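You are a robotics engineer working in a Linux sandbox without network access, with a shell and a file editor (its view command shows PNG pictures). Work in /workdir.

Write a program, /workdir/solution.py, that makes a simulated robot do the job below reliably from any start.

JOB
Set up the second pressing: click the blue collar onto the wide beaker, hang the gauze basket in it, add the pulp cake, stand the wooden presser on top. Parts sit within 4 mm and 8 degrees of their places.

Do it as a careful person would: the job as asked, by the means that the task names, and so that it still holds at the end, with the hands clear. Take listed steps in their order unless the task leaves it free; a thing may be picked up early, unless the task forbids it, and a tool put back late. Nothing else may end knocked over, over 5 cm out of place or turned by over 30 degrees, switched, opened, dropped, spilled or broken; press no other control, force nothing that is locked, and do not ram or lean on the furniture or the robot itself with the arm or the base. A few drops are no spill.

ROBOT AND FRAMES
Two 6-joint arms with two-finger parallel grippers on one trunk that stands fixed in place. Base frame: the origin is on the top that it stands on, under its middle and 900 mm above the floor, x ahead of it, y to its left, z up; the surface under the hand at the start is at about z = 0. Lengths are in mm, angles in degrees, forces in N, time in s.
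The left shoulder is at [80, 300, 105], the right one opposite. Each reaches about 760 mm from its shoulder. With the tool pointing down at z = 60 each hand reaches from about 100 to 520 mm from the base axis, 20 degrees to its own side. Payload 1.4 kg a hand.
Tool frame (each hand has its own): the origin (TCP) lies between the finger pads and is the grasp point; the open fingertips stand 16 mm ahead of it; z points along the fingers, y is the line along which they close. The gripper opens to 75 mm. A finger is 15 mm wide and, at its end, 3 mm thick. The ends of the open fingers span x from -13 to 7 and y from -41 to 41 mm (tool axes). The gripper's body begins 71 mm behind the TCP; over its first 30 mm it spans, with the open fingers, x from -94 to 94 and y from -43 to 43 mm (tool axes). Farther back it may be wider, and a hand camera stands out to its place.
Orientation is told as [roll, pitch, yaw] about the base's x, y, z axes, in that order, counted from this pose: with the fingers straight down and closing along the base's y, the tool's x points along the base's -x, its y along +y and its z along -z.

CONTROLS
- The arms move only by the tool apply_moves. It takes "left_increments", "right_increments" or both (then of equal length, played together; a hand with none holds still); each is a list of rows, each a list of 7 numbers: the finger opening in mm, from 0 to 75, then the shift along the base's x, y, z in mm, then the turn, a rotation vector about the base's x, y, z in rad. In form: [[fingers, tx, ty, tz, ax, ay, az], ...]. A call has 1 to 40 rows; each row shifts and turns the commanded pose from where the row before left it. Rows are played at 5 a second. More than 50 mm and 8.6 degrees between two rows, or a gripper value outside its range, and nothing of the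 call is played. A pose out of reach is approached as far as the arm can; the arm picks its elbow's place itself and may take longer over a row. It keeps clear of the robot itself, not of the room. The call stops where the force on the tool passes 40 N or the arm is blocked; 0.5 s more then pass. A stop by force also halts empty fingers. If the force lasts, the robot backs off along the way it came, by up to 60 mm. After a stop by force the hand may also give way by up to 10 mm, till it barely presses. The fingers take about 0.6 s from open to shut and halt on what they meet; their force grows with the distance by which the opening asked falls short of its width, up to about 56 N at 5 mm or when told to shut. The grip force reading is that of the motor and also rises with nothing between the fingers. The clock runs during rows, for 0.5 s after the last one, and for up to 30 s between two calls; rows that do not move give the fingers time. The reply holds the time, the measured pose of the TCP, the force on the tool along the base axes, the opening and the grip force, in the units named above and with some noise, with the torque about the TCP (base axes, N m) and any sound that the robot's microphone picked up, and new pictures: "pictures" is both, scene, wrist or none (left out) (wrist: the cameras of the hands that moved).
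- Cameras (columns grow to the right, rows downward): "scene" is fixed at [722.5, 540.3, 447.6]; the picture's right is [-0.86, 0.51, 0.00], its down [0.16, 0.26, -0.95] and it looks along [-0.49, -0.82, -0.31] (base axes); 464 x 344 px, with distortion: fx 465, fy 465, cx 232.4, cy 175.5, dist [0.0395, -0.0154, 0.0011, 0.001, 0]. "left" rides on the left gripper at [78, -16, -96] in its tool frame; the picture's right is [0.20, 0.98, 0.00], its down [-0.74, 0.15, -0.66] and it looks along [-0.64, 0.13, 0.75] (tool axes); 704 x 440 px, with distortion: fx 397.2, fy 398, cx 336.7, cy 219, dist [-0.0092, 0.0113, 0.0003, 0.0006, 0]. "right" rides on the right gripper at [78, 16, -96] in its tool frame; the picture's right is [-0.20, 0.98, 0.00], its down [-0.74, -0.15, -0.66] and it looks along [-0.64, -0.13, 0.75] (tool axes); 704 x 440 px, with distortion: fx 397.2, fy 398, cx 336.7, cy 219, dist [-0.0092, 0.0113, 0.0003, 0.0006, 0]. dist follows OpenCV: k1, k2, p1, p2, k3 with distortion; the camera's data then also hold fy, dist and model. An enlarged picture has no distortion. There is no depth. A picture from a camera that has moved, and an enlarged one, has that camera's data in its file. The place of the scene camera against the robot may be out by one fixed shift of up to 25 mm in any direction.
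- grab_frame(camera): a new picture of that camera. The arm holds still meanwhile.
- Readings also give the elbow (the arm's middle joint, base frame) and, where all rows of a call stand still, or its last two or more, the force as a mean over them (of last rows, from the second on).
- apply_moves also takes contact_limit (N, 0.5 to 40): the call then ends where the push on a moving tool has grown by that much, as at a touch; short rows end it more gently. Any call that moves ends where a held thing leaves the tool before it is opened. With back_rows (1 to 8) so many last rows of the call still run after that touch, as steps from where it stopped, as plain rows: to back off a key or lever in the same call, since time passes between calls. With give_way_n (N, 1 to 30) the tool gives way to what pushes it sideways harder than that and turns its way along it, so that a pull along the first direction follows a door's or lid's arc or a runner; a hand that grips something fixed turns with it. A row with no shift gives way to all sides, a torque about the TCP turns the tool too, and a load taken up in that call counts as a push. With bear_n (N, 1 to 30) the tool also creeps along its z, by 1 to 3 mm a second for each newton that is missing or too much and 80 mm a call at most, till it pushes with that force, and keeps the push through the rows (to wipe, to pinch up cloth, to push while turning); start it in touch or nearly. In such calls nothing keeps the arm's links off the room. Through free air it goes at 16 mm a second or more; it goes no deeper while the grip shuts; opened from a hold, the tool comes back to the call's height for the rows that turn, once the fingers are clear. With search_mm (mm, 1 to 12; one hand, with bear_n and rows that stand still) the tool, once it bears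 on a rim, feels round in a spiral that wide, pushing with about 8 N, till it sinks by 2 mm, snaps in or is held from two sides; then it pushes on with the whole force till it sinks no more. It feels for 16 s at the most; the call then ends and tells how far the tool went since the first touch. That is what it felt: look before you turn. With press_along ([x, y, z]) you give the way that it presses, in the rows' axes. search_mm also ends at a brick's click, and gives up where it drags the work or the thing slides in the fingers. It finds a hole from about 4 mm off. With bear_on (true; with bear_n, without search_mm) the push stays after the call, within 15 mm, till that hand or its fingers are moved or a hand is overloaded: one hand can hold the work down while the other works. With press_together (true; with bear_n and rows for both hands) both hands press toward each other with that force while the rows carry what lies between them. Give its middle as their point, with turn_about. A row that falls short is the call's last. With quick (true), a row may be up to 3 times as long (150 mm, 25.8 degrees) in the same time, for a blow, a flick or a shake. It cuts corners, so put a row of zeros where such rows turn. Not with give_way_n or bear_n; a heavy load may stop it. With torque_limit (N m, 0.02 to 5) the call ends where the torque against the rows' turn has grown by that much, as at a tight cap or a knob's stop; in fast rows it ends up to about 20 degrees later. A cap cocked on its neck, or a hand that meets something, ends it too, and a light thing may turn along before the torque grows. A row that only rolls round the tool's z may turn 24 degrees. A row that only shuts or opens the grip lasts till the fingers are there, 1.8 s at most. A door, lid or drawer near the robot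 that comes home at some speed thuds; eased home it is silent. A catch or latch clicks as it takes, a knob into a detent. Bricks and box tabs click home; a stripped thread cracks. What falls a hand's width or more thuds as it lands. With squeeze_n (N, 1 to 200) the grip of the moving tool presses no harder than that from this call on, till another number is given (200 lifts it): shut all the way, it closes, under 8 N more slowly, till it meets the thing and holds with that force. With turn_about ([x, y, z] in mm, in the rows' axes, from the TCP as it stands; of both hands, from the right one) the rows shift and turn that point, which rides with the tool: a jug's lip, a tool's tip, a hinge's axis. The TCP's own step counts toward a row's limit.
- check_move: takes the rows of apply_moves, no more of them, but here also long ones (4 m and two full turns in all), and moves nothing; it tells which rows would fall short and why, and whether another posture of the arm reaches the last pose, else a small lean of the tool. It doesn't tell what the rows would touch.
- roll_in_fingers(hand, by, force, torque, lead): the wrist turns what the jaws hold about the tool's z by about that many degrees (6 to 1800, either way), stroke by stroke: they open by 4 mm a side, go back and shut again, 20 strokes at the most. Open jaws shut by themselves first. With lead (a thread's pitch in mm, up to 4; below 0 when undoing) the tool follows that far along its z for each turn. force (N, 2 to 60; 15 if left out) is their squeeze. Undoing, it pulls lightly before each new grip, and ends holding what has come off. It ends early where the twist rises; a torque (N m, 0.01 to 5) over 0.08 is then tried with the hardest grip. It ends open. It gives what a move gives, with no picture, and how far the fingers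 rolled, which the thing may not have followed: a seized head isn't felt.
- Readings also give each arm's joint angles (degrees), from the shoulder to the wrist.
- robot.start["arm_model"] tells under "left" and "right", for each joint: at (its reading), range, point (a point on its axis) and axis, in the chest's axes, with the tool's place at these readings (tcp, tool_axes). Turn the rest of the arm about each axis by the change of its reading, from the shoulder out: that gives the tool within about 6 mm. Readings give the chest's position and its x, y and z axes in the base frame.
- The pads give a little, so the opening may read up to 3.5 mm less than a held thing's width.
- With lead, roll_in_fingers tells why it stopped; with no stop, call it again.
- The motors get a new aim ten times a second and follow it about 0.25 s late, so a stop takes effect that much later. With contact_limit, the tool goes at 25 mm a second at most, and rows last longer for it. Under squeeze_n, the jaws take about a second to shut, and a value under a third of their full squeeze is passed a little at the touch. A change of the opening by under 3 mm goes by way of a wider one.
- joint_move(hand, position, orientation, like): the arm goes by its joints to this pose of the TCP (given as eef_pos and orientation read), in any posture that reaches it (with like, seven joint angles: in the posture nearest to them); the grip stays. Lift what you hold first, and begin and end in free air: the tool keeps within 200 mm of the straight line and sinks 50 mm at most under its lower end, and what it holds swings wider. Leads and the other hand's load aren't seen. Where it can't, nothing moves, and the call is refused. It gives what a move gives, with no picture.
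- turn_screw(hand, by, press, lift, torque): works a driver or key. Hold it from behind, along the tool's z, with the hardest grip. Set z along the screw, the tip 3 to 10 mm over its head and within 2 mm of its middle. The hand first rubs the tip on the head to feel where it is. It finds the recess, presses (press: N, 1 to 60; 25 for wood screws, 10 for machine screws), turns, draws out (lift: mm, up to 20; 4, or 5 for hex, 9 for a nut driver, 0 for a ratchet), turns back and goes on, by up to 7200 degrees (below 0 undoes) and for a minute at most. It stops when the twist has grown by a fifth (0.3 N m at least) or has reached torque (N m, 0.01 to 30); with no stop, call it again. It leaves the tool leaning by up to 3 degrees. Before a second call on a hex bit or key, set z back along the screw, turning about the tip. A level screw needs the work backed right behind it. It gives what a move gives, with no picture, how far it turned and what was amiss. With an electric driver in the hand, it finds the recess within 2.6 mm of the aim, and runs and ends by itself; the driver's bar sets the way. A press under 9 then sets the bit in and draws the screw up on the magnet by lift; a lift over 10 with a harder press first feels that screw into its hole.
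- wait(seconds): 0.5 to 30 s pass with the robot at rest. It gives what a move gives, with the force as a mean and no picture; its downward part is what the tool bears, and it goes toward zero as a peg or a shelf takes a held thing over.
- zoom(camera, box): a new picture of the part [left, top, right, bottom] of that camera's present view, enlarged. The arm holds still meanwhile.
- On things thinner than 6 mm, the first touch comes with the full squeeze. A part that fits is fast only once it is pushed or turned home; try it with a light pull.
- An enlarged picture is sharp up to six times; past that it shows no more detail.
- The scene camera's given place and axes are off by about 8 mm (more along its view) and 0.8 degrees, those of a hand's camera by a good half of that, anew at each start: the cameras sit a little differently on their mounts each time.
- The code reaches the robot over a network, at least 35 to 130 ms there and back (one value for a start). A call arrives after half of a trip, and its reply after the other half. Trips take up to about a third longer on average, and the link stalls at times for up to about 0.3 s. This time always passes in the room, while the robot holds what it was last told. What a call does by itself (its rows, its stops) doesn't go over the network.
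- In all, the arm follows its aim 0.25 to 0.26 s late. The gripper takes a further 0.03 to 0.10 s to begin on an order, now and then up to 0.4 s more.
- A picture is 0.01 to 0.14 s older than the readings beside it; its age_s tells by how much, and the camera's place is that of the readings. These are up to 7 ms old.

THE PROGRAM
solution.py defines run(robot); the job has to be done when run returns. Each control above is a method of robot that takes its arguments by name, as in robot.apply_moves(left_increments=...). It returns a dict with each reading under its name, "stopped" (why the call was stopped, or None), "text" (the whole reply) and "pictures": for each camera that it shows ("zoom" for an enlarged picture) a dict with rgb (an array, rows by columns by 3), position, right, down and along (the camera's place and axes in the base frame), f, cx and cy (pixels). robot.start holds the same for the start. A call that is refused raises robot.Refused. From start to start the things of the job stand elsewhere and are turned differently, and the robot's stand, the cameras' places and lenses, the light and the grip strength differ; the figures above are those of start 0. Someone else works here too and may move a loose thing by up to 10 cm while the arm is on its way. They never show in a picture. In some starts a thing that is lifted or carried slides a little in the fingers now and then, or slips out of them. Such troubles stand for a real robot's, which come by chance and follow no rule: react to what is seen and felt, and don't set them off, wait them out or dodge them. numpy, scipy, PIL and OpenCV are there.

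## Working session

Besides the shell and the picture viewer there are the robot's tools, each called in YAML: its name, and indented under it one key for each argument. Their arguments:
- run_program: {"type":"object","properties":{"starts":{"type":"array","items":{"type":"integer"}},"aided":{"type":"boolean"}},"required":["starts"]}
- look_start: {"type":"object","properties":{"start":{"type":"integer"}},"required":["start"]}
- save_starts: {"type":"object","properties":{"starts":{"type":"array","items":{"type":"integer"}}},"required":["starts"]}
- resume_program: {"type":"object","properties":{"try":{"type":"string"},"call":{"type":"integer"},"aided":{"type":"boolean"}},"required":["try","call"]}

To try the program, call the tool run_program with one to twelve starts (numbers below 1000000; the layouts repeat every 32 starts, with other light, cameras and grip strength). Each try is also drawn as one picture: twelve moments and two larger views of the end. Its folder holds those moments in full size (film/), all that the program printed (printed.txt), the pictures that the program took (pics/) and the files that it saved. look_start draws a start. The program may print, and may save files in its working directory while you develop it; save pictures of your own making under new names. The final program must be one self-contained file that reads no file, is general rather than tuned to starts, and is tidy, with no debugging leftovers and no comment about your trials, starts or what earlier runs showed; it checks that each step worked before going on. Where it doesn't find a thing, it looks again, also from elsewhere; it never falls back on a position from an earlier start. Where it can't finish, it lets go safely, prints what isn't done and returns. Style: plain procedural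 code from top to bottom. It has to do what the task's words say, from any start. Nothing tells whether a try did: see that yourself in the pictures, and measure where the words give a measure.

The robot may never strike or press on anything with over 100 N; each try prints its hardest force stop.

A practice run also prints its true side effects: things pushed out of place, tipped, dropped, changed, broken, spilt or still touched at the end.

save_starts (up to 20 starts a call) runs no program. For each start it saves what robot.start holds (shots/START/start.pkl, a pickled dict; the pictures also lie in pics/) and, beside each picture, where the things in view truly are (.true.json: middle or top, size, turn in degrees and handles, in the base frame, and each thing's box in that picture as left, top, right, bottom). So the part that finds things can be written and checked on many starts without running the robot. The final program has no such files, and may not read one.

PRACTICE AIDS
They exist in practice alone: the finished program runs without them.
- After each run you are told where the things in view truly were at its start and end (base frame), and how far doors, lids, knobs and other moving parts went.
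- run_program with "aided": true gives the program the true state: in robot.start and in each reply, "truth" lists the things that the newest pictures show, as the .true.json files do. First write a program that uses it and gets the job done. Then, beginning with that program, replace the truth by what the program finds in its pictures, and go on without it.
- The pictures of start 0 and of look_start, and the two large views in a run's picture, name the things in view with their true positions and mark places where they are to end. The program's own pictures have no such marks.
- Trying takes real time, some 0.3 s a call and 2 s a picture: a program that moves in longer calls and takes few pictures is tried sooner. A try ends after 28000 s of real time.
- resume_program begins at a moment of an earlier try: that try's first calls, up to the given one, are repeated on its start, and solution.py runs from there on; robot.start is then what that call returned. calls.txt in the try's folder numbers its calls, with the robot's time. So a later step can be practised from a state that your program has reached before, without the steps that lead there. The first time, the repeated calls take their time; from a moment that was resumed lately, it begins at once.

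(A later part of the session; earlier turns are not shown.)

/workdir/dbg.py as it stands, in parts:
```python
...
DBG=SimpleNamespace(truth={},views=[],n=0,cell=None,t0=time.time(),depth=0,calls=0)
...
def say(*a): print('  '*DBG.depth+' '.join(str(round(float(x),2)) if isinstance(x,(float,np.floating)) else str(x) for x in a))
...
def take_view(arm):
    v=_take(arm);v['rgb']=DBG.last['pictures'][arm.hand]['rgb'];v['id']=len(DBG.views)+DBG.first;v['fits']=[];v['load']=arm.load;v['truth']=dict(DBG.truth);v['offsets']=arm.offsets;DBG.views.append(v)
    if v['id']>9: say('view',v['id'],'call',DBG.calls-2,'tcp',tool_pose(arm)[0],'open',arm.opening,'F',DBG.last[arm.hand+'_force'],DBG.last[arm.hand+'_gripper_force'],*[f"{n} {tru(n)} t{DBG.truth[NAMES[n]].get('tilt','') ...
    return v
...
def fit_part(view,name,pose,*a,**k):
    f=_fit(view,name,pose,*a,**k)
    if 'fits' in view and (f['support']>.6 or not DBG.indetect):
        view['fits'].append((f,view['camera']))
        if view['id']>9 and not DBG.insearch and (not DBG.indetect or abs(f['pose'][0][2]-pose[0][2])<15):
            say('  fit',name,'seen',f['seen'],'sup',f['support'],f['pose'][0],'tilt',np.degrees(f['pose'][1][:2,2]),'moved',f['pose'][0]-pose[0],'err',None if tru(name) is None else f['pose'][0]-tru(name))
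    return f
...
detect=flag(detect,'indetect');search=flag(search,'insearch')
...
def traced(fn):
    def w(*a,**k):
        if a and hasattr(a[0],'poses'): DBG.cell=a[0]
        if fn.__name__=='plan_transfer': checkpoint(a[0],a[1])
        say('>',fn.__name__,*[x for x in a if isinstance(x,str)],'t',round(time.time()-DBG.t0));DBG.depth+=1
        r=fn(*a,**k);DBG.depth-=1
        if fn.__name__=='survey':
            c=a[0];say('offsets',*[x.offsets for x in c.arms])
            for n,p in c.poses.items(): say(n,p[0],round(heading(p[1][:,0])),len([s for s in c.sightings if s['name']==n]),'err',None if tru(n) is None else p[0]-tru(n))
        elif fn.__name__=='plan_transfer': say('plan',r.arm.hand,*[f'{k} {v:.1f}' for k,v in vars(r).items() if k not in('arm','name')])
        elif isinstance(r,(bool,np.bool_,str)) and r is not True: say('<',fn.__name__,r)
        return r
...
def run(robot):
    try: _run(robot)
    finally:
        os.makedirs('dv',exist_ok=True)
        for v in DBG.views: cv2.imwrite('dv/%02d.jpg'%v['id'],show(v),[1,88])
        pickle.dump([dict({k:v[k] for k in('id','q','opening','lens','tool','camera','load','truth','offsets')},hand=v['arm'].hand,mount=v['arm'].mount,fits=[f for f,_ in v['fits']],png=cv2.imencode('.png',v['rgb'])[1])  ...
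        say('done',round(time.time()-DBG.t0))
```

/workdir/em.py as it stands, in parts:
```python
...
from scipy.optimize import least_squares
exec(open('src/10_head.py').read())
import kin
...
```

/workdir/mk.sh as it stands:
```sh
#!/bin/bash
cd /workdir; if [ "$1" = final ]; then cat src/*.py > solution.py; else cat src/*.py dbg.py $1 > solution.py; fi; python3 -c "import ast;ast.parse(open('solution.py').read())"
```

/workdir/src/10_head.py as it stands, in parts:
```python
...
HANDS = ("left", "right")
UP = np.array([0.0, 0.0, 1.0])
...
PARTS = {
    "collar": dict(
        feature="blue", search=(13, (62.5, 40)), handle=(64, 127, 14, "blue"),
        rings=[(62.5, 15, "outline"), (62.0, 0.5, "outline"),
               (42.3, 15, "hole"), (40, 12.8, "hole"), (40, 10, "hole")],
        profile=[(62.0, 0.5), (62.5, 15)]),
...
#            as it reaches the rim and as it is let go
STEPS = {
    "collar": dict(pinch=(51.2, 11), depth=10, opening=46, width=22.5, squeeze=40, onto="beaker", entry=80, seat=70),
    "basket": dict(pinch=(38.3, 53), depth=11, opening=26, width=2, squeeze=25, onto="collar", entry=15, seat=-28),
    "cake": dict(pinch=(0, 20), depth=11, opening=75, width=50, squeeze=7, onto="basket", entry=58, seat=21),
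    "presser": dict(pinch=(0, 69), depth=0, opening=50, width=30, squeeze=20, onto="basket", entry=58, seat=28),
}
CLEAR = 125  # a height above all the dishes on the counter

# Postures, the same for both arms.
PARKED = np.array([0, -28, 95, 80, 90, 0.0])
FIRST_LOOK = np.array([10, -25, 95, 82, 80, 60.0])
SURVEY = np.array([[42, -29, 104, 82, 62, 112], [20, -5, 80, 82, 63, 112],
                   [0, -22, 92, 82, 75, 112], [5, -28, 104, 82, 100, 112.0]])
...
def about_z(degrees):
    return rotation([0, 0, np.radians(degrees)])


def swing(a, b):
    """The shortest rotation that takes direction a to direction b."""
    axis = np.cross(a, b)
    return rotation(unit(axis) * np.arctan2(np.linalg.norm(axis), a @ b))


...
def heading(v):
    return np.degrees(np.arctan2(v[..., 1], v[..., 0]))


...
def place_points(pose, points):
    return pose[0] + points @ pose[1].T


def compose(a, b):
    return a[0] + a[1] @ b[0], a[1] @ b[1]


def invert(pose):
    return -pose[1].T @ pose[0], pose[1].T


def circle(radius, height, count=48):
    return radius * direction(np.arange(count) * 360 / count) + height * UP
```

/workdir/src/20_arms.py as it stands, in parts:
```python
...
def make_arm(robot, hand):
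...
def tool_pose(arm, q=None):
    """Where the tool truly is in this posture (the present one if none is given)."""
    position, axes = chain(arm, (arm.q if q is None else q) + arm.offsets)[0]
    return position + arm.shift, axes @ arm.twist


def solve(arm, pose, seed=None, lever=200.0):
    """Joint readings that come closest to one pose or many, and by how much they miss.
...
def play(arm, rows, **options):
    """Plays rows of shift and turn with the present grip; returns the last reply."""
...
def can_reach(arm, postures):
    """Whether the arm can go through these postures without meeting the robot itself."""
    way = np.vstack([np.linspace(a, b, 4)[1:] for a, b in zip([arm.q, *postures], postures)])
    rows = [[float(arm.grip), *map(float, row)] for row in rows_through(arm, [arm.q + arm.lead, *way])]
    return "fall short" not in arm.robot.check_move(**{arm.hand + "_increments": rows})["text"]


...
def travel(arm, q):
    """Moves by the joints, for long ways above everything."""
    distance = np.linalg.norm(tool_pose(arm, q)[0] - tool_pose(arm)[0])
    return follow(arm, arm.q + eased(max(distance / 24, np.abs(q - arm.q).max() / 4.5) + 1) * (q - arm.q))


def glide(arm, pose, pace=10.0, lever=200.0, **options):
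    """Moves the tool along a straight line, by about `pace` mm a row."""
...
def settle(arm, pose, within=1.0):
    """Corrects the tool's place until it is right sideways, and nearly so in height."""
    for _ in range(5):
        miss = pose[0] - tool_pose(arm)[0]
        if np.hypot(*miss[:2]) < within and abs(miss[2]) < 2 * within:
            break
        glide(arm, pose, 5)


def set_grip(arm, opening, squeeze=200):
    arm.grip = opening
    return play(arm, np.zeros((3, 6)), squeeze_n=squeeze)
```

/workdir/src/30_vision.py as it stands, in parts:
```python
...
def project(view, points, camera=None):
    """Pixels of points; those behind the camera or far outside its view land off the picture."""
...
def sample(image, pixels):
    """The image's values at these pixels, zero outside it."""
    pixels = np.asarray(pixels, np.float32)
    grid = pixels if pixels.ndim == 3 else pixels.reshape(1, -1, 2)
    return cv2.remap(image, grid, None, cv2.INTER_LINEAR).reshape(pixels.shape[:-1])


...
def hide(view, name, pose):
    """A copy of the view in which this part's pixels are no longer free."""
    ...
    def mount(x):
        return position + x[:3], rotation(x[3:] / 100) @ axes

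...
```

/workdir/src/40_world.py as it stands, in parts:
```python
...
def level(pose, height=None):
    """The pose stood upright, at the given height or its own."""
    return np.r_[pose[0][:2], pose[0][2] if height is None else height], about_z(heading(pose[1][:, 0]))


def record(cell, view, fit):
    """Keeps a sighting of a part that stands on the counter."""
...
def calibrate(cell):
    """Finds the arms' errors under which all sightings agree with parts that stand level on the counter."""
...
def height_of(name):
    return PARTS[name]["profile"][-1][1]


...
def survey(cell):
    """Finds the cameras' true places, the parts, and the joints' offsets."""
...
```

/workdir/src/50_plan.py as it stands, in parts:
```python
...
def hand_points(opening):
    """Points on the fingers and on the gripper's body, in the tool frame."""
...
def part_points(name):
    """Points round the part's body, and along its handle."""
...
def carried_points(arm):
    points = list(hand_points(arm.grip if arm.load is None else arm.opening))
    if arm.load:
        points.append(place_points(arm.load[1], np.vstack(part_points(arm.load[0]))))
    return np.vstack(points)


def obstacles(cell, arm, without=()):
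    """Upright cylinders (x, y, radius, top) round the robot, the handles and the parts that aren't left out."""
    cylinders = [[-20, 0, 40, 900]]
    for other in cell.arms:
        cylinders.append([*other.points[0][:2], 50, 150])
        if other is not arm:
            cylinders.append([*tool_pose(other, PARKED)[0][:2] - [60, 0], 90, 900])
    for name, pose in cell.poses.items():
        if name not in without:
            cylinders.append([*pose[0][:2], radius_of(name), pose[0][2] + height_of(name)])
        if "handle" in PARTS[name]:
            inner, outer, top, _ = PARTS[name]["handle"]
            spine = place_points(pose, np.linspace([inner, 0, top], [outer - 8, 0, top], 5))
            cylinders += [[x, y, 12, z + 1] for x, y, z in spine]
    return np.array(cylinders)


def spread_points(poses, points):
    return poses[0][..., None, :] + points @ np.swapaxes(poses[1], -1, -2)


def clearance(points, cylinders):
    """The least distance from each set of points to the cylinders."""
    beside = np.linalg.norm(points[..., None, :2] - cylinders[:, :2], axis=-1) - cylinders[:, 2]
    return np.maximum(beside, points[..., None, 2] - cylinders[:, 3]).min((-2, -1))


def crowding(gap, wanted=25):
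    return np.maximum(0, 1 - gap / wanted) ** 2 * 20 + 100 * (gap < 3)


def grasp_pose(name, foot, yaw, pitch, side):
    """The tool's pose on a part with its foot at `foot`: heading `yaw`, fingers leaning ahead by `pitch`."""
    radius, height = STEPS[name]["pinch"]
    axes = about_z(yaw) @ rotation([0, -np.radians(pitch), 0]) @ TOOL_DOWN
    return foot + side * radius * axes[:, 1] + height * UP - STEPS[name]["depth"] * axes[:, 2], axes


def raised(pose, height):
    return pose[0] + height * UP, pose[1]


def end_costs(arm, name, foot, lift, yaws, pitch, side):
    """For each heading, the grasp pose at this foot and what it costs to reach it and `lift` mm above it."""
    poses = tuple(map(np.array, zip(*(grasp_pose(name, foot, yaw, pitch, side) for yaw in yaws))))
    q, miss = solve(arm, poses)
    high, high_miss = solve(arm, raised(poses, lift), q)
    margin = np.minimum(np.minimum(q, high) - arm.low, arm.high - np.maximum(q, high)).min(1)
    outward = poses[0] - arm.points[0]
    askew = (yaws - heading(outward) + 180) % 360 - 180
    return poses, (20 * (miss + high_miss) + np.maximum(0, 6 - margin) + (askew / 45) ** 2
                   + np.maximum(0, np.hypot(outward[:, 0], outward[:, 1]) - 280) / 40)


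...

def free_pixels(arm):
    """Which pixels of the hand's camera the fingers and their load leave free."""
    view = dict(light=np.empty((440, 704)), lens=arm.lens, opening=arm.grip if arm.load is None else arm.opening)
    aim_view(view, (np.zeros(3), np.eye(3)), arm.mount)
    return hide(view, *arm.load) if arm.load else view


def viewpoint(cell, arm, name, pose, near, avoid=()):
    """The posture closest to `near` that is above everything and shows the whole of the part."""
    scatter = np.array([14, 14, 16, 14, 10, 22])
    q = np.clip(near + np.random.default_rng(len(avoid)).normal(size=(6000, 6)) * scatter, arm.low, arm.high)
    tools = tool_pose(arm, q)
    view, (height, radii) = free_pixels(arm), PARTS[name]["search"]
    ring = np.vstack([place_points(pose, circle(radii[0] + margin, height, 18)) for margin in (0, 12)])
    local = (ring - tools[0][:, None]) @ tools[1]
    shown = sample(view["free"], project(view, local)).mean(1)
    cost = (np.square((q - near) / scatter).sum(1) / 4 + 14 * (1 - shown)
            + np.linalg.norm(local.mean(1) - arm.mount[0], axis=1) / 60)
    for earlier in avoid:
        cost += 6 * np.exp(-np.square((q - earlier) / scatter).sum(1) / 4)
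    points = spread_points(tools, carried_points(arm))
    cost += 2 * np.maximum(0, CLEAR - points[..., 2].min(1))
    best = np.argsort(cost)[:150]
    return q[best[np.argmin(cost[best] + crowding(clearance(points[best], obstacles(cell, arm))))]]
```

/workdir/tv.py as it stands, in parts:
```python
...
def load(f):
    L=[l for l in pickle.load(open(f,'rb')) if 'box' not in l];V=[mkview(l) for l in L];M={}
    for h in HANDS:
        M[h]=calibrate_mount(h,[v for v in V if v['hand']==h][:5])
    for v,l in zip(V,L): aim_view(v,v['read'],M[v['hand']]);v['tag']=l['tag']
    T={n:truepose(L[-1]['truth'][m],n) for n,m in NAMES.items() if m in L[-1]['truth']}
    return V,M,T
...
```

```bash
cd /workdir && python3 - <<'EOF'
def sub(f,a,b):
    s=open(f).read();assert s.count(a)==1,(f,a,s.count(a));open(f,'w').write(s.replace(a,b))
s=open('src/50_plan.py').read()
a=s.index('def end_costs(');b=s.index('def free_pixels')
s=s[:a]+'''def strain(arm, q):
    """How near these postures come to the joints' limits, the arm's own base and the mast."""
    margin = np.minimum(q - arm.low, arm.high - q).min(-1)
    return np.maximum(0, 6 - margin) + 2 * np.maximum(0, q[..., 2] - 128) + 2 * np.maximum(0, q[..., 0] - 74)


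def end_costs(arm, name, foot, lift, yaws, pitch, side):
    """For each heading: the grasp pose at this foot, the postures above it and just under it, and their cost."""
    poses = tuple(map(np.array, zip(*(grasp_pose(name, foot, yaw, pitch, side) for yaw in yaws))))
    low, low_miss = solve(arm, raised(poses, -5))
    high, high_miss = solve(arm, raised(poses, lift), low)
    outward = poses[0] - arm.points[0]
    askew = (yaws - heading(outward) + 180) % 360 - 180
    cost = (20 * (low_miss + high_miss) + np.maximum(strain(arm, low), strain(arm, high)) + (askew / 45) ** 2
            + np.maximum(0, np.hypot(outward[:, 0], outward[:, 1]) - 280) / 40)
    return poses, np.stack([high, low, high], 1), cost


def plan_transfer(cell, name, held=None):
    """The hand, the grasp and the heading at the far end that reach best and keep the most room.

    With `held`, the plan by which the part was picked up, only the far end is chosen anew.
    """
    step, start = STEPS[name], held.start if held else cell.poses[name]
    seat = raised(cell.poses[step["onto"]], step["seat"])[0]
    others = {other: pose for other, pose in cell.poses.items() if other != name}
    stack = [other for other, pose in others.items() if np.linalg.norm((pose[0] - seat)[:2]) < 25]
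    waiting = np.array([[*pose[0][:2], 30, 200] for other, pose in others.items() if other in STEPS and other not in stack]
                       + [[0, 0, 0, 0]])
    fingers, body = hand_points(step["opening"])
    yaws = np.arange(-180, 180, 15.0)
    turns = (np.arange(len(yaws)) - np.arange(len(yaws))[:, None]) % len(yaws)
    handles = spread_points((np.tile(seat, (len(yaws), 1)), np.array([about_z(turn + 180) @ start[1] for turn in yaws])),
                            part_points(name)[1])
    grasps = [(held.arm, held.side, held.pitch)] if held else [
        (arm, side, pitch) for arm in cell.arms for side in (1, -1)[:1 + (step["pinch"][0] > 0)] for pitch in PITCHES]
    options = []
    for arm, side, pitch in grasps:
        at_start, at_end = obstacles(cell, arm, cell.poses, [name]), obstacles(cell, arm, others, stack)
        picks, pick_ways, pick_cost = end_costs(arm, name, start[0], hover_height(name), yaws, pitch, side)
        puts, put_ways, put_cost = end_costs(arm, name, seat, step["entry"] - step["seat"] + 15, yaws, pitch, side)
        pick_cost += crowding(clearance(spread_points(picks, np.vstack([fingers, body])), at_start))
        put_cost += crowding(clearance(spread_points(puts, body), at_end))
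        put_cost += crowding(clearance(spread_points(puts, fingers), at_end), 12)
        handle_cost = crowding(clearance(handles, at_end)) + crowding(clearance(handles, waiting), 90) / 2
        if held:
            pick_cost = np.where(yaws == held.pick_yaw, 0, np.inf)
        cost = pick_cost[:, None] + put_cost + handle_cost[turns] * ("handle" in PARTS[name])
        for first, last in zip(*np.unravel_index(np.argsort(cost, None)[:3], cost.shape)):
            options.append(SimpleNamespace(
                cost=cost[first, last] + ((pitch - step["pitch"]) / 8) ** 2, arm=arm, name=name, start=start, side=side,
                pitch=pitch, pick_yaw=yaws[first], put_yaw=yaws[last],
                way=[*pick_ways[first][:0 if held else 3], *put_ways[last][:2]]))
    options.sort(key=lambda option: option.cost)
    return next((option for option in options[:25] if can_reach(option.arm, option.way)), options[0])


'''+s[b:]
s=s.replace('''def obstacles(cell, arm, without=()):''','''def obstacles(cell, arm, poses, without=()):''').replace('''    for name, pose in cell.poses.items():
        if name not in without:''','''    for name, pose in poses.items():
        if name not in without:''')
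s=s.replace('''def strain(''','''def hover_height(name):
    """How far over its grasp the hand has a last look at a part."""
    return height_of(name) - STEPS[name]["pinch"][1] + STEPS[name]["depth"] / -2 + 28


def strain(''')
a=s.index('def viewpoint')
s=s[:a]+'''def viewpoint(cell, arm, name, pose, near, avoid=(), steep=False):
    """The posture closest to `near` that is above everything and shows the whole of the part."""
    scatter = np.array([14, 14, 16, 14, 10, 22])
    q = np.clip(near + np.random.default_rng(len(avoid)).normal(size=(6000, 6)) * scatter, arm.low, arm.high)
    tools = tool_pose(arm, q)
    view, (height, radii) = free_pixels(arm), PARTS[name]["search"]
    ring = np.vstack([place_points(pose, circle(radii[0] + margin, height, 18)) for margin in (0, 12)])
    shown = sample(view["free"], project(view, (ring - tools[0][:, None]) @ tools[1])).mean(1)
    rays = place_points(pose, height * UP) - spread_points(tools, arm.mount[0][None])[:, 0]
    distance = np.linalg.norm(rays, axis=1)
    cost = np.square((q - near) / scatter).sum(1) / 4 + 14 * (1 - shown) + distance / 60 + strain(arm, q) / 3
    cost += steep * np.degrees(np.arccos(-rays[:, 2] / distance)) / 3
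    for earlier in avoid:
        cost += 6 * np.exp(-np.square((q - earlier) / scatter).sum(1) / 4)
    points = spread_points(tools, carried_points(arm))
    cost += 2 * np.maximum(0, CLEAR - points[..., 2].min(1))
    best = np.argsort(cost)[:150]
    best = best[np.argsort(cost[best] + crowding(clearance(points[best], obstacles(cell, arm, cell.poses))))]
    return next((posture for posture in q[best[:12]] if can_reach(arm, [posture])), q[best[0]])
'''
open('src/50_plan.py','w').write(s)
s=open('src/10_head.py').read()
a=s.index('STEPS = {');b=s.index('CLEAR =')
s=s[:a]+'''STEPS = {
    "collar": dict(pinch=(51.2, 11), depth=10, pitch=15, opening=46, width=22.5, squeeze=40,
                   onto="beaker", entry=80, seat=70),
    "basket": dict(pinch=(38.3, 54.5), depth=11, pitch=15, opening=26, width=2, squeeze=25,
                   onto="collar", entry=15, seat=-28),
    "cake": dict(pinch=(0, 20), depth=11, pitch=22, opening=75, width=50, squeeze=7,
                 onto="basket", entry=58, seat=16),
    "presser": dict(pinch=(0, 69), depth=0, pitch=15, opening=50, width=30, squeeze=20,
                    onto="basket", entry=58, seat=28),
}
PITCHES = (0, 8, 15, 22, 30)
'''+s[b:]
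open('src/10_head.py','w').write(s)
sub('src/20_arms.py','''    """Corrects the tool's place until it is right sideways, and nearly so in height."""
    for _ in range(5):
        miss = pose[0] - tool_pose(arm)[0]
        if np.hypot(*miss[:2]) < within and abs(miss[2]) < 2 * within:
            break
        glide(arm, pose, 5)
''','''    """Corrects the tool's place until it is right sideways, and nearly so in height; returns how far off it stays."""
    for tries_left in range(4, -1, -1):
        miss = pose[0] - tool_pose(arm)[0]
        if not tries_left or np.hypot(*miss[:2]) < within and abs(miss[2]) < 1.5 * within:
            return np.linalg.norm(miss)
        glide(arm, pose, 5)
''')
sub('dbg.py',"len([s for s in c.sightings if s['name']==n])","len([s for s in c.sightings if s['stand'][0]==n])")
sub('dbg.py',"if k not in('arm','name')","if k not in('arm','name','start','way')")
sub('dbg.py',"say('offsets',*[x.offsets for x in c.arms])","say('errors',*[x.errors for x in c.arms])")
sub('dbg.py',"if fn.__name__=='plan_transfer': checkpoint","if fn.__name__=='plan_transfer' and len(a)==2: checkpoint")
sub('dbg.py',"        say('done',round(time.time()-DBG.t0))","        say('done',round(time.time()-DBG.t0));print(('.'*99+'\\n')*0)")
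EOF
cat > src/60_job.py <<'EOF'
# ---------------------------------------------------------------- the job

def above_all(arm, pose, floor=CLEAR):
    """The pose raised so that the hand and its load are over the floor."""
    return raised(pose, max(0, floor - place_points(pose, carried_points(arm))[:, 2].min()))


def high_posture(arm, pose):
    return solve(arm, above_all(arm, pose), solve(arm, pose)[0], lever=40)[0]


def rise(arm):
    return glide(arm, above_all(arm, tool_pose(arm)), 12, lever=40)


def refit(view, name, pose, doubt):
    """The best fit of a part near the given pose, searching ever more widely for its edges."""
    fits = []
    for reach in (8, 16, 30):
        fits.append(fit_part(view, name, pose, doubt, reach))
        if fits[-1]["support"] > 0.8:
            break
    return max(fits, key=lambda fit: fit["support"])


def look(arm):
    """A new picture, from which the load's place in the fingers is measured anew."""
    view = take_view(arm)
    if not arm.load:
        return view
    name, local = arm.load
    fit = refit(view, name, compose(view["tool"], local), (2, 4))
    if fit["support"] > 0.5:
        arm.load = name, compose(invert(view["tool"]), fit["pose"])
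    return hide(view, name, compose(view["tool"], arm.load[1]))


def sight(cell, arm, name, near, steep=False):
    """Looks at a part from close by, from up to three places; returns whether it was seen."""
    tried = []
    while len(tried) < 3:
        tried.append(viewpoint(cell, arm, name, cell.poses[name], near, tried, steep))
        travel(arm, tried[-1])
        view = look(arm)
        expected = cell.poses[name]
        fits = [fit for fit in detect(view, name, expected[0], 120, (4, 2))
                if fit["score"] > 0.6 and abs(fit["pose"][0][2] - expected[0][2]) < 14]
        if fits:
            adopt(cell, view, fits[0])
            return True
    return False


def adopt(cell, view, fit):
    name, earlier = fit["name"], cell.poses[fit["name"]]
    local = compose(invert(view["tool"]), fit["pose"])
    if earlier[0][2] < 20:
        cell.moves[name] += np.linalg.norm((fit["pose"][0] - earlier[0])[:2]) > 12
        record(cell, view, fit)
        calibrate(cell)
    pose = level(compose(tool_pose(view["arm"], view["q"]), local))
    cell.poses[name] = np.r_[pose[0][:2], earlier[0][2]], pose[1] if fit.get("handle") else earlier[1]
    return pose[0]


def pick(cell, plan):
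    arm, name, step = plan.arm, plan.name, STEPS[plan.name]

    def grasp(foot):
        return grasp_pose(name, foot, plan.pick_yaw, plan.pitch, plan.side)

    arm.grip = step["opening"]
    if not sight(cell, arm, name, high_posture(arm, grasp(cell.poses[name][0]))):
        return False
    travel(arm, high_posture(arm, grasp(cell.poses[name][0])))
    glide(arm, raised(grasp(cell.poses[name][0]), hover_height(name)), 14)
    view = take_view(arm)
    fit = refit(view, name, cell.poses[name], (1.5, 1))
    if fit["support"] < 0.55:
        return False
    foot = adopt(cell, view, fit)
    glide(arm, raised(grasp(foot), hover_height(name) - 10), 5)
    glide(arm, grasp(foot), 6)
    settle(arm, grasp(foot))
    set_grip(arm, 0, step["squeeze"])
    arm.load = name, compose(invert(tool_pose(arm)), (foot, cell.poses.pop(name)[1]))
    cell.moves[name] += 1
    look(arm)
    glide(arm, raised(tool_pose(arm), 15), 5)
    rise(arm)
    return True


def put(cell, plan):
    arm, name, step = plan.arm, plan.name, STEPS[plan.name]
    onto = step["onto"]

    def holding(foot, height):
        """The tool's pose with its load level over the target, at the planned heading."""
        upright = swing(arm.load[1][1][:, 2], UP)
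        axes = about_z(plan.put_yaw + 90 - heading(upright[:, 1])) @ upright
        return foot + height * UP - axes @ arm.load[1][0], axes

    if not sight(cell, arm, onto, high_posture(arm, holding(cell.poses[onto][0], step["entry"]))):
        return False
    foot = cell.poses[onto][0]
    travel(arm, high_posture(arm, holding(foot, step["entry"])))
    glide(arm, holding(foot, step["entry"] + 12))
    view = look(arm)
    fit = refit(view, onto, cell.poses[onto], (1.5, 1))
    if fit["support"] > 0.6:
        foot = fit["pose"][0]
    glide(arm, holding(foot, step["entry"] + 5), 4)
    settle(arm, holding(foot, step["entry"] + 5))
    look(arm)
    glide(arm, holding(foot, step["seat"] - 2), 3)
    look(arm)
    if name == "collar":
        play(arm, np.zeros((10, 6)), bear_n=15, press_along=[0, 0, -1])
    cell.poses[name] = np.r_[foot[:2], cell.poses[onto][0][2] + step["seat"]], level(compose(tool_pose(arm), arm.load[1]))[1]
    if name == "cake":
        cell.poses[name][0][2] = cell.poses[onto][0][2] + 3
    set_grip(arm, arm.opening + (5 if name == "cake" else 14))
    arm.load = None
    take_view(arm)
    glide(arm, raised(tool_pose(arm), 35), 7)
    rise(arm)
    arm.grip = 0
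    sight(cell, arm, name, arm.q, name == "cake")
    return True


def run(robot):
    cell = SimpleNamespace(arms=[make_arm(robot, hand) for hand in HANDS], poses={}, sightings=[],
                           moves=dict.fromkeys(PARTS, 0))
    survey(cell)
    for name in STEPS:
        plan = plan_transfer(cell, name)
        if not (pick(cell, plan) and put(cell, plan)):
            return
        travel(plan.arm, PARKED)
EOF
./mk.sh
```

```text
(no output)
```

run_program:
  starts: [41]
  aided: true

```text
start 41: the program ran to its end; ended at 274 s after 156 calls; force stops 0; side effects: none; picture: runs/021_start41/film.png
truly, at the start (base frame, mm): wide steel beaker middle [228.0, -185.0, 40.0], turned -90.0 degrees; gauze basket middle [211.0, -354.0, 30.0], turned -94.0 degrees; pulp cake middle [383.0, -283.0, 15.0], turned -88.0 degrees; wooden presser middle [345.0, -155.0, 39.0], turned -90.0 degrees; blue collar middle [135.0, -9.0, 8.0], turned 93.0 degrees; steel saucer middle [383.0, -283.0, 4.0], turned -88.0 degrees; square bowl middle [341.0, 217.0, 32.0], turned -78.0 degrees; steel tumbler middle [344.0, -387.0, 53.0], turned -90.0 degrees; mixer speed dial middle [524.0, -256.0, 89.0], turned to -0.0 degrees (shut 0.0, open 105.0); square plate middle [296.0, 256.0, 8.0], turned -85.0 degrees; teaspoon middle [500.0, 365.0, 7.0], turned -6.0 degrees; mixer cord middle [497.0, -423.0, 18.0]; chilli paste bowl middle [235.0, 197.0, 18.0], turned -90.0 degrees; mixer grinder middle [628.0, -302.0, 100.0], turned -132.0 degrees; mixer coupler middle [628.0, -302.0, 184.0], turned to -0.0 degrees (shut 0.0, open 360.0); coconut pulp middle [511.0, 60.0, 67.0]
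truly, at the end (base frame, mm): wide steel beaker middle [228.0, -185.0, 40.0], turned -90.0 degrees; gauze basket middle [282.0, -327.0, 30.0], turned -123.0 degrees; pulp cake middle [216.0, -185.0, 21.0], turned -73.0 degrees; wooden presser middle [126.0, -46.0, 25.0], turned -78.0 degrees; blue collar middle [228.0, -152.0, 78.0], turned 91.0 degrees; square bowl middle [341.0, 217.0, 32.0], turned -78.0 degrees; square plate middle [296.0, 256.0, 8.0], turned -85.0 degrees; chilli paste bowl middle [235.0, 197.0, 18.0], turned -90.0 degrees; steel saucer middle [384.0, -283.0, 4.0], turned -88.0 degrees; steel tumbler middle [344.0, -387.0, 53.0], turned -90.0 degrees; strainer middle [447.0, 6.0, 76.0], turned -139.0 degrees; teaspoon middle [500.0, 365.0, 7.0], turned -6.0 degrees; mixer speed dial middle [524.0, -256.0, 89.0], turned to -0.0 degrees (shut 0.0, open 105.0); coconut pulp middle [511.0, 60.0, 67.0]; steel pot middle [513.0, 61.0, 50.0], turned -90.0 degrees; peeled garlic clove middle [210.0, -528.0, 8.0]
truly, parts that move: mixer speed dial turns from 0 (shut) to 105 (open) degrees: -0 at the start, -0 to -0 on the way, -0 at the end; mixer coupler turns from 0 (shut) to 360 (open) degrees: -0 at the start, -0 to -0 on the way, -0 at the end; kitchen scale tare button slides from 0 (shut) to 2 (open) mm: -0 at the start, -0 to -0 on the way, -0 at the end; mixer reset button slides from 0 (shut) to 3 (open) mm: -0 at the start, -0 to -0 on the way, -0 at the end
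 [ 228.6 -184.5   70. ] t0 beaker [ 228. -185.    0.] t0 cake [ 216. -185.    8.] t0 presser [ 345. -155.    0.] t0
    fit presser seen 0.73 sup 0.68 [ 344.6 -154.8    0.1] tilt [-0.4 -0.2] moved [-0.   0.6 -1.3] err [-0.4  0.2  0.1]
    fit presser seen 0.73 sup 0.68 [ 344.6 -154.8    0.1] tilt [-0.4 -0.2] moved [-0.   0.6 -1.3] err [-0.4  0.2  0.1]
    fit presser seen 0.73 sup 0.69 [ 344.6 -154.7    0. ] tilt [-0.4 -0.2] moved [-0.   0.7 -1.3] err [-0.4  0.3  0. ]
> put t 374
  > sight basket t 374
    view 42 call 133 tcp [ 199.8 -111.5  203. ] open 30.5 F [2.5, 0.6, 2.1] 16.8 collar [ 228.6 -184.5   70. ] t0 beaker [ 228. -185.    0.] t0 cake [ 216. -185.    8.] t0 presser [194. -98. 110.] t20
      fit presser seen 0.72 sup 0.29 [190.6 -90.5 139.8] tilt [  8.2 -17.8] moved [-0.4 -0.3  1.1] err [-3.4  7.5 29.8]
      fit presser seen 0.72 sup 0.25 [190.3 -90.5 139.6] tilt [  9.2 -14.5] moved [-0.7 -0.3  0.9] err [-3.7  7.5 29.6]
      fit presser seen 0.69 sup 0.76 [188.7 -86.9 129.1] tilt [  7.3 -17.7] moved [-2.3  3.3 -9.7] err [-5.3 11.1 19.1]
    view 43 call 135 tcp [ 151.6 -121.7  212.8] open 30.5 F [0.9, -0.2, -4.1] 16.8 collar [ 228.6 -184.5   70. ] t0 beaker [ 228. -185.    0.] t0 cake [ 216. -185.    8.] t0 presser [ 149. -117.  121.] t5
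      fit presser seen 0.76 sup 0.36 [ 148.2 -115.2  129.4] tilt [ 5.9 -4.6] moved [-0.6 -0.  -5.1] err [-0.8  1.8  8.4]
      fit presser seen 0.71 sup 0.71 [ 149.2 -114.4  127.4] tilt [ 1.  -5.3] moved [ 0.4  0.8 -7.1] err [0.2 2.6 6.4]
      fit presser seen 0.71 sup 0.69 [ 149.2 -114.3  127.3] tilt [ 1.  -5.3] moved [ 0.5  0.8 -7.2] err [0.2 2.7 6.3]
      fit basket seen 0.48 sup 0.64 [ 275.4 -287.    23.2] tilt [2.9 0.6] moved [ 1.2 -0.6 -1.8] err [-25.9  10.2  23.2]
    STOPPED 136 stopped in row 6 (right hand): the held thing left the tool; the commanded pose is now the measured one [0.3, -1.1, -0.4]
    view 44 call 137 tcp [ 166.9 -132.4  212.9] open 2.9 F [-0.3, -0.1, -1.3] 0.0 collar [ 228.6 -184.5   70. ] t0 beaker [ 228. -185.    0.] t0 cake [ 216. -185.    8.] t0 presser [125. -45. -31.] t107
      fit presser seen 0.73 sup 0.09 [ 167.2 -125.3  127.4] tilt [-0.5 -4.3] moved [0.3 0.3 0. ] err [ 42.2 -80.3 158.4]
      fit presser seen 0.68 sup 0.08 [ 163.6 -129.7  127.3] tilt [-2.4 -5. ] moved [-3.3 -4.2 -0.1] err [ 38.6 -84.7 158.3]
      fit presser seen 0.67 sup 0.15 [ 161.5 -131.   127.5] tilt [ 6.6 -5. ] moved [-5.4 -5.4  0.2] err [ 36.5 -86.  158.5]
  < sight False
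< put False
done 394
```

```bash
cd /workdir && sed -n 1,75p runs/021_start41/printed.txt | sed 's/beaker \[ 228. -185.    0.\] t0//' | cut -c1-210
```

```text
> survey t 0
errors [-0.7 -0.  -0.6  1.2 -1.2  0.3  0.  -0.1 -0.   0.6 -0.6 -1.8] [-0.1  0.6 -0.3  3.  -0.6  1.8  0.4 -0.   0.   0.4  0.6 -1.1]
collar [136.9 -42.7   0. ] 92 4 err [ 0.2 -1.2  0. ]
basket [ 214.9 -320.9    0. ] -94 2 err [ 1.5 -2.3  0. ]
presser [ 343.9 -158.7    0. ] 0 2 err [-1.1 -3.7  0. ]
beaker [ 229.1 -187.     0. ] 0 3 err [ 1.1 -2.   0. ]
cake [ 383.  -285.4    0. ] 0 1 err [-0.  -2.4 -2. ]
tumbler [433.6 502.5   0. ] 0 1 err [ 89.6 889.5   0. ]
> plan_transfer collar t 91
plan right cost 4.4 side -1.0 pitch 8.0 pick_yaw 45.0 put_yaw 45.0
> pick t 114
  > sight collar t 114
    view 10 call 26 tcp [ 148.3 -143.3  146.7] open 45.4 F [1.0, -0.3, 1.8] 0.2 
      fit collar seen 0.89 sup 0.85 [138.4 -42.3   1.9] tilt [-0.5  0.6] moved [ 0.2 -1.8  1.9] err [ 1.7 -0.8  1.9]
  view 11 call 29 tcp [172.  -79.3  49. ] open 45.4 F [-0.9, 1.1, 0.7] 0.2 
    fit collar seen 0.63 sup 0.72 [135.9 -41.3  -0.2] tilt [0.4 0.1] moved [-1.5  1.7 -0.2] err [-0.8  0.1 -0.2]
    fit collar seen 0.63 sup 0.72 [135.9 -41.4  -0.2] tilt [0.4 0.1] moved [-1.5  1.7 -0.2] err [-0.8  0.1 -0.2]
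    fit collar seen 0.63 sup 0.73 [135.9 -41.4  -0.2] tilt [0.4 0.1] moved [-1.5  1.7 -0.2] err [-0.8  0.1 -0.2]
  view 12 call 35 tcp [171.1 -79.8  21.3] open 21.7 F [-0.4, -3.4, 0.1] 33.3 collar [137.7 -41.5   0. ] t0 
    fit collar seen 0.55 sup 0.78 [137.1 -42.3   0.9] tilt [0.3 0.4] moved [ 1.1 -0.3  1. ] err [-0.6 -0.8  0.9]
    fit collar seen 0.55 sup 0.78 [137.1 -42.3   0.9] tilt [0.3 0.4] moved [ 1.1 -0.3  1. ] err [-0.6 -0.8  0.9]
    fit collar seen 0.54 sup 0.63 [136.6 -42.4   1.2] tilt [1.  0.2] moved [ 0.6 -0.4  1.3] err [-1.1 -0.9  1.2]
> put t 148
  > sight beaker t 148
    view 13 call 39 tcp [ 115.8 -189.8  184.7] open 21.7 F [-1.8, 1.6, 2.0] 32.8 collar [  78.3 -152.4  147. ] t28 
      fit collar seen 0.55 sup 0.63 [  83.1 -146.   181.4] tilt [ -3.1 -25.7] moved [-0.1  0.1 -0.3] err [ 4.9  6.4 34.4]
      fit collar seen 0.55 sup 0.63 [  83.1 -146.   181.4] tilt [ -3.1 -25.7] moved [-0.1  0.1 -0.3] err [ 4.9  6.4 34.4]
      fit collar seen 0.55 sup 0.63 [  83.1 -146.   181.4] tilt [ -3.1 -25.7] moved [-0.1  0.1 -0.3] err [ 4.9  6.4 34.4]
      fit beaker seen 1.0 sup 1.0 [ 230.6 -187.7   -1.7] tilt [0.9 0.9] moved [ 1.3  0.2 -1.7] err [ 2.6 -2.7 -1.7]
  view 14 call 42 tcp [ 262.7 -225.3  115.6] open 21.5 F [1.9, 1.6, 0.2] 31.8 collar [ 227.1 -186.5   90. ] t2 
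    fit collar seen 0.54 sup 0.45 [ 228.9 -188.4   96.1] tilt [0.3 0.8] moved [ 0.  -0.8  1.3] err [ 1.7 -2.   6.1]
    fit collar seen 0.55 sup 0.77 [ 228.2 -188.5   94.7] tilt [2.2 2.1] moved [-0.7 -0.8 -0.1] err [ 1.  -2.   4.7]
    fit collar seen 0.55 sup 0.77 [ 228.2 -188.5   94.7] tilt [2.2 2.1] moved [-0.7 -0.8 -0.1] err [ 1.  -2.   4.7]
    fit beaker seen 0.3 sup 0.87 [ 228.3 -188.2    0. ] tilt [-0.  0.] moved [-1.3 -1.1  0. ] err [ 0.3 -3.2  0. ]
  view 15 call 44 tcp [ 261.3 -225.5  105.7] open 21.5 F [1.9, 2.4, 1.2] 31.8 collar [ 227.1 -186.5   84. ] t1 
    fit collar seen 0.55 sup 0.77 [ 227.4 -188.    84.9] tilt [ 0.3 -0.1] moved [-0. -0.  0.] err [ 0.2 -1.5  0.9]
    fit collar seen 0.55 sup 0.77 [ 227.4 -188.    84.9] tilt [ 0.3 -0.1] moved [-0. -0.  0.] err [ 0.2 -1.5  0.9]
    fit collar seen 0.55 sup 0.77 [ 227.4 -188.    84.9] tilt [ 0.3 -0.1] moved [-0. -0.  0.] err [ 0.2 -1.5  0.9]
  TEXT heard: snap
  view 16 call 46 tcp [ 262.1 -225.1   90.9] open 21.5 F [1.6, 4.4, 2.5] 32.1 collar [ 228.6 -184.5   70. ] t0 
    fit collar seen 0.56 sup 0.8 [ 228.9 -187.1   69.6] tilt [0.6 0.5] moved [-0.2 -0.2 -0.3] err [ 0.3 -2.6 -0.4]
    fit collar seen 0.56 sup 0.8 [ 228.9 -187.1   69.6] tilt [0.6 0.5] moved [-0.2 -0.2 -0.3] err [ 0.3 -2.6 -0.4]
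    fit collar seen 0.56 sup 0.8 [ 228.9 -187.1   69.6] tilt [0.6 0.5] moved [-0.2 -0.2 -0.3] err [ 0.3 -2.6 -0.4]
  view 17 call 49 tcp [ 261.3 -225.6   75.7] open 35.3 F [-1.1, 0.6, 1.4] 0.0 collar [ 228.6 -184.5   70. ] t0 
  > sight collar t 192
    view 18 call 53 tcp [ 237.7 -275.4  175.2] open 0.0 F [3.1, 0.4, 2.1] 40.3 collar [ 228.6 -184.5   70. ] t0 
      fit collar seen 1.0 sup 0.83 [ 231.  -187.9   69.7] tilt [-0.   0.6] moved [-0.2 -0.6 -0.3] err [ 2.5 -3.4 -0.3]
> plan_transfer basket t 202
plan right cost 13.2 side -1.0 pitch 22.0 pick_yaw 90.0 put_yaw 60.0
> pick t 203
  > sight basket t 203
    view 19 call 56 tcp [ 257.5 -391.4  143.8] open 25.7 F [0.5, 1.0, 1.0] 0.0 collar [ 228.6 -184.5   70. ] t0 
      fit basket seen 0.93 sup 0.93 [ 212.8 -324.6   -3.5] tilt [1. 1.] moved [-0.5  2.5 -3.5] err [-0.6 -6.  -3.5]
  view 20 call 59 tcp [ 249.5 -325.6   88.4] open 25.7 F [0.3, 1.2, 1.4] 0.0 collar [ 228.6 -184.5   70. ] t0 
    fit basket seen 0.77 sup 0.95 [ 212.3 -320.3   -2.2] tilt [1.  0.3] moved [-0.3  1.7 -2.2] err [-1.1 -1.7 -2.2]
  view 21 call 64 tcp [ 251.7 -324.    64.5] open 3.2 F [1.9, 1.0, 1.3] 24.7 collar [ 228.6 -184.5   70. ] t0  basket [ 214.5 -318.6    0. ] t0
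    fit basket seen 0.76 sup 0.52 [ 214.4 -322.5   -0.4] tilt [0.2 0.8] moved [ 1.8 -2.2  1.3] err [-0.1 -3.9 -0.4]
    fit basket seen 0.8 sup 0.86 [ 214.3 -319.7   -1.7] tilt [1.2 0.2] moved [1.7 0.6 0.1] err [-0.2 -1.1 -1.7]
  STOPPED 66 stopped in row 11 (right hand): the held thing left the tool; the commanded pose is now the measured one [0.0, 0.0, -0.4]
> put t 232
  > sight collar t 232
    view 22 call 68 tcp [ 134.3 -183.2  194.4] open 0.0 F [1.4, -0.8, 3.1] 43.8 collar [ 228.6 -184.5   70. ] t0  basket [ 301.3 -297.2    0. ] t0
      fit basket seen 0.8 sup 0.15 [  94.2 -136.   150. ] tilt [ 17.9 -17.8] moved [ 0.7  0.6 -0.1] err [-207.1  161.2  150. ]
      fit basket seen 0.8 sup 0.17 [  93.4 -133.2  149.1] tilt [ 17.6 -17.5] moved [-0.1  3.3 -0.9] err [-207.9  164.   149.1]
      fit basket seen 0.81 sup 0.18 [  94.7 -132.3  148.5] tilt [ 14.6 -15.1] moved [ 1.2  4.3 -1.6] err [-206.6  164.9  148.5]
      fit collar seen 1.0 sup 0.83 [ 227.9 -186.2   71.3] tilt [0.7 0.1] moved [-1.9 -1.3  1.3] err [-0.7 -1.7  1.3]
  view 23 call 71 tcp [ 256.3 -208.4  167.8] open 0.0 F [1.1, 1.9, 1.9] 44.4 collar [ 228.6 -184.5   70. ] t0  basket [ 301.3 -297.2    0. ] t0
    fit basket seen 0.8 sup 0.15 [ 228.4 -186.1  100. ] tilt [-1.  -0.5] moved [ 0.3  0.1 -0.6] err [-72.9 111.1 100. ]
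    fit basket seen 0.8 sup 0.2 [ 228.4 -187.4   99.5] tilt [-0.   0.4] moved [ 0.3 -1.2 -1.1] err [-72.9 109.9  99.5]
    fit basket seen 0.79 sup 0.21 [ 227.  -189.    99.5] tilt [-0.6  1.8] moved [-1.2 -2.8 -1.1] err [-74.3 108.2  99.5]
    fit collar seen 0.11 sup 0.86 [ 228.7 -186.6   70.1] tilt [ 0.2 -0.2] moved [ 0.9 -0.4  0.1] err [ 0.2 -2.1  0.1]
  view 24 call 74 tcp [ 258.  -208.8  159. ] open 0.0 F [-0.5, 0.9, -1.3] 44.0 collar [ 228.6 -184.5   70. ] t0  basket [ 301.3 -297.2    0. ] t0
    fit basket seen 0.81 sup 0.25 [ 227.8 -189.    92.5] tilt [1.7 0.9] moved [-2.  -2.9  0.5] err [-73.5 108.3  92.5]
    fit basket seen 0.82 sup 0.25 [ 227.4 -189.6   93.1] tilt [2.2 1.6] moved [-2.5 -3.5  1.1] err [-73.9 107.7  93.1]
    fit basket seen 0.83 sup 0.26 [ 227.2 -187.9   92.2] tilt [2.4 1. ] moved [-2.7 -1.7  0.2] err [-74.1 109.4  92.2]
```

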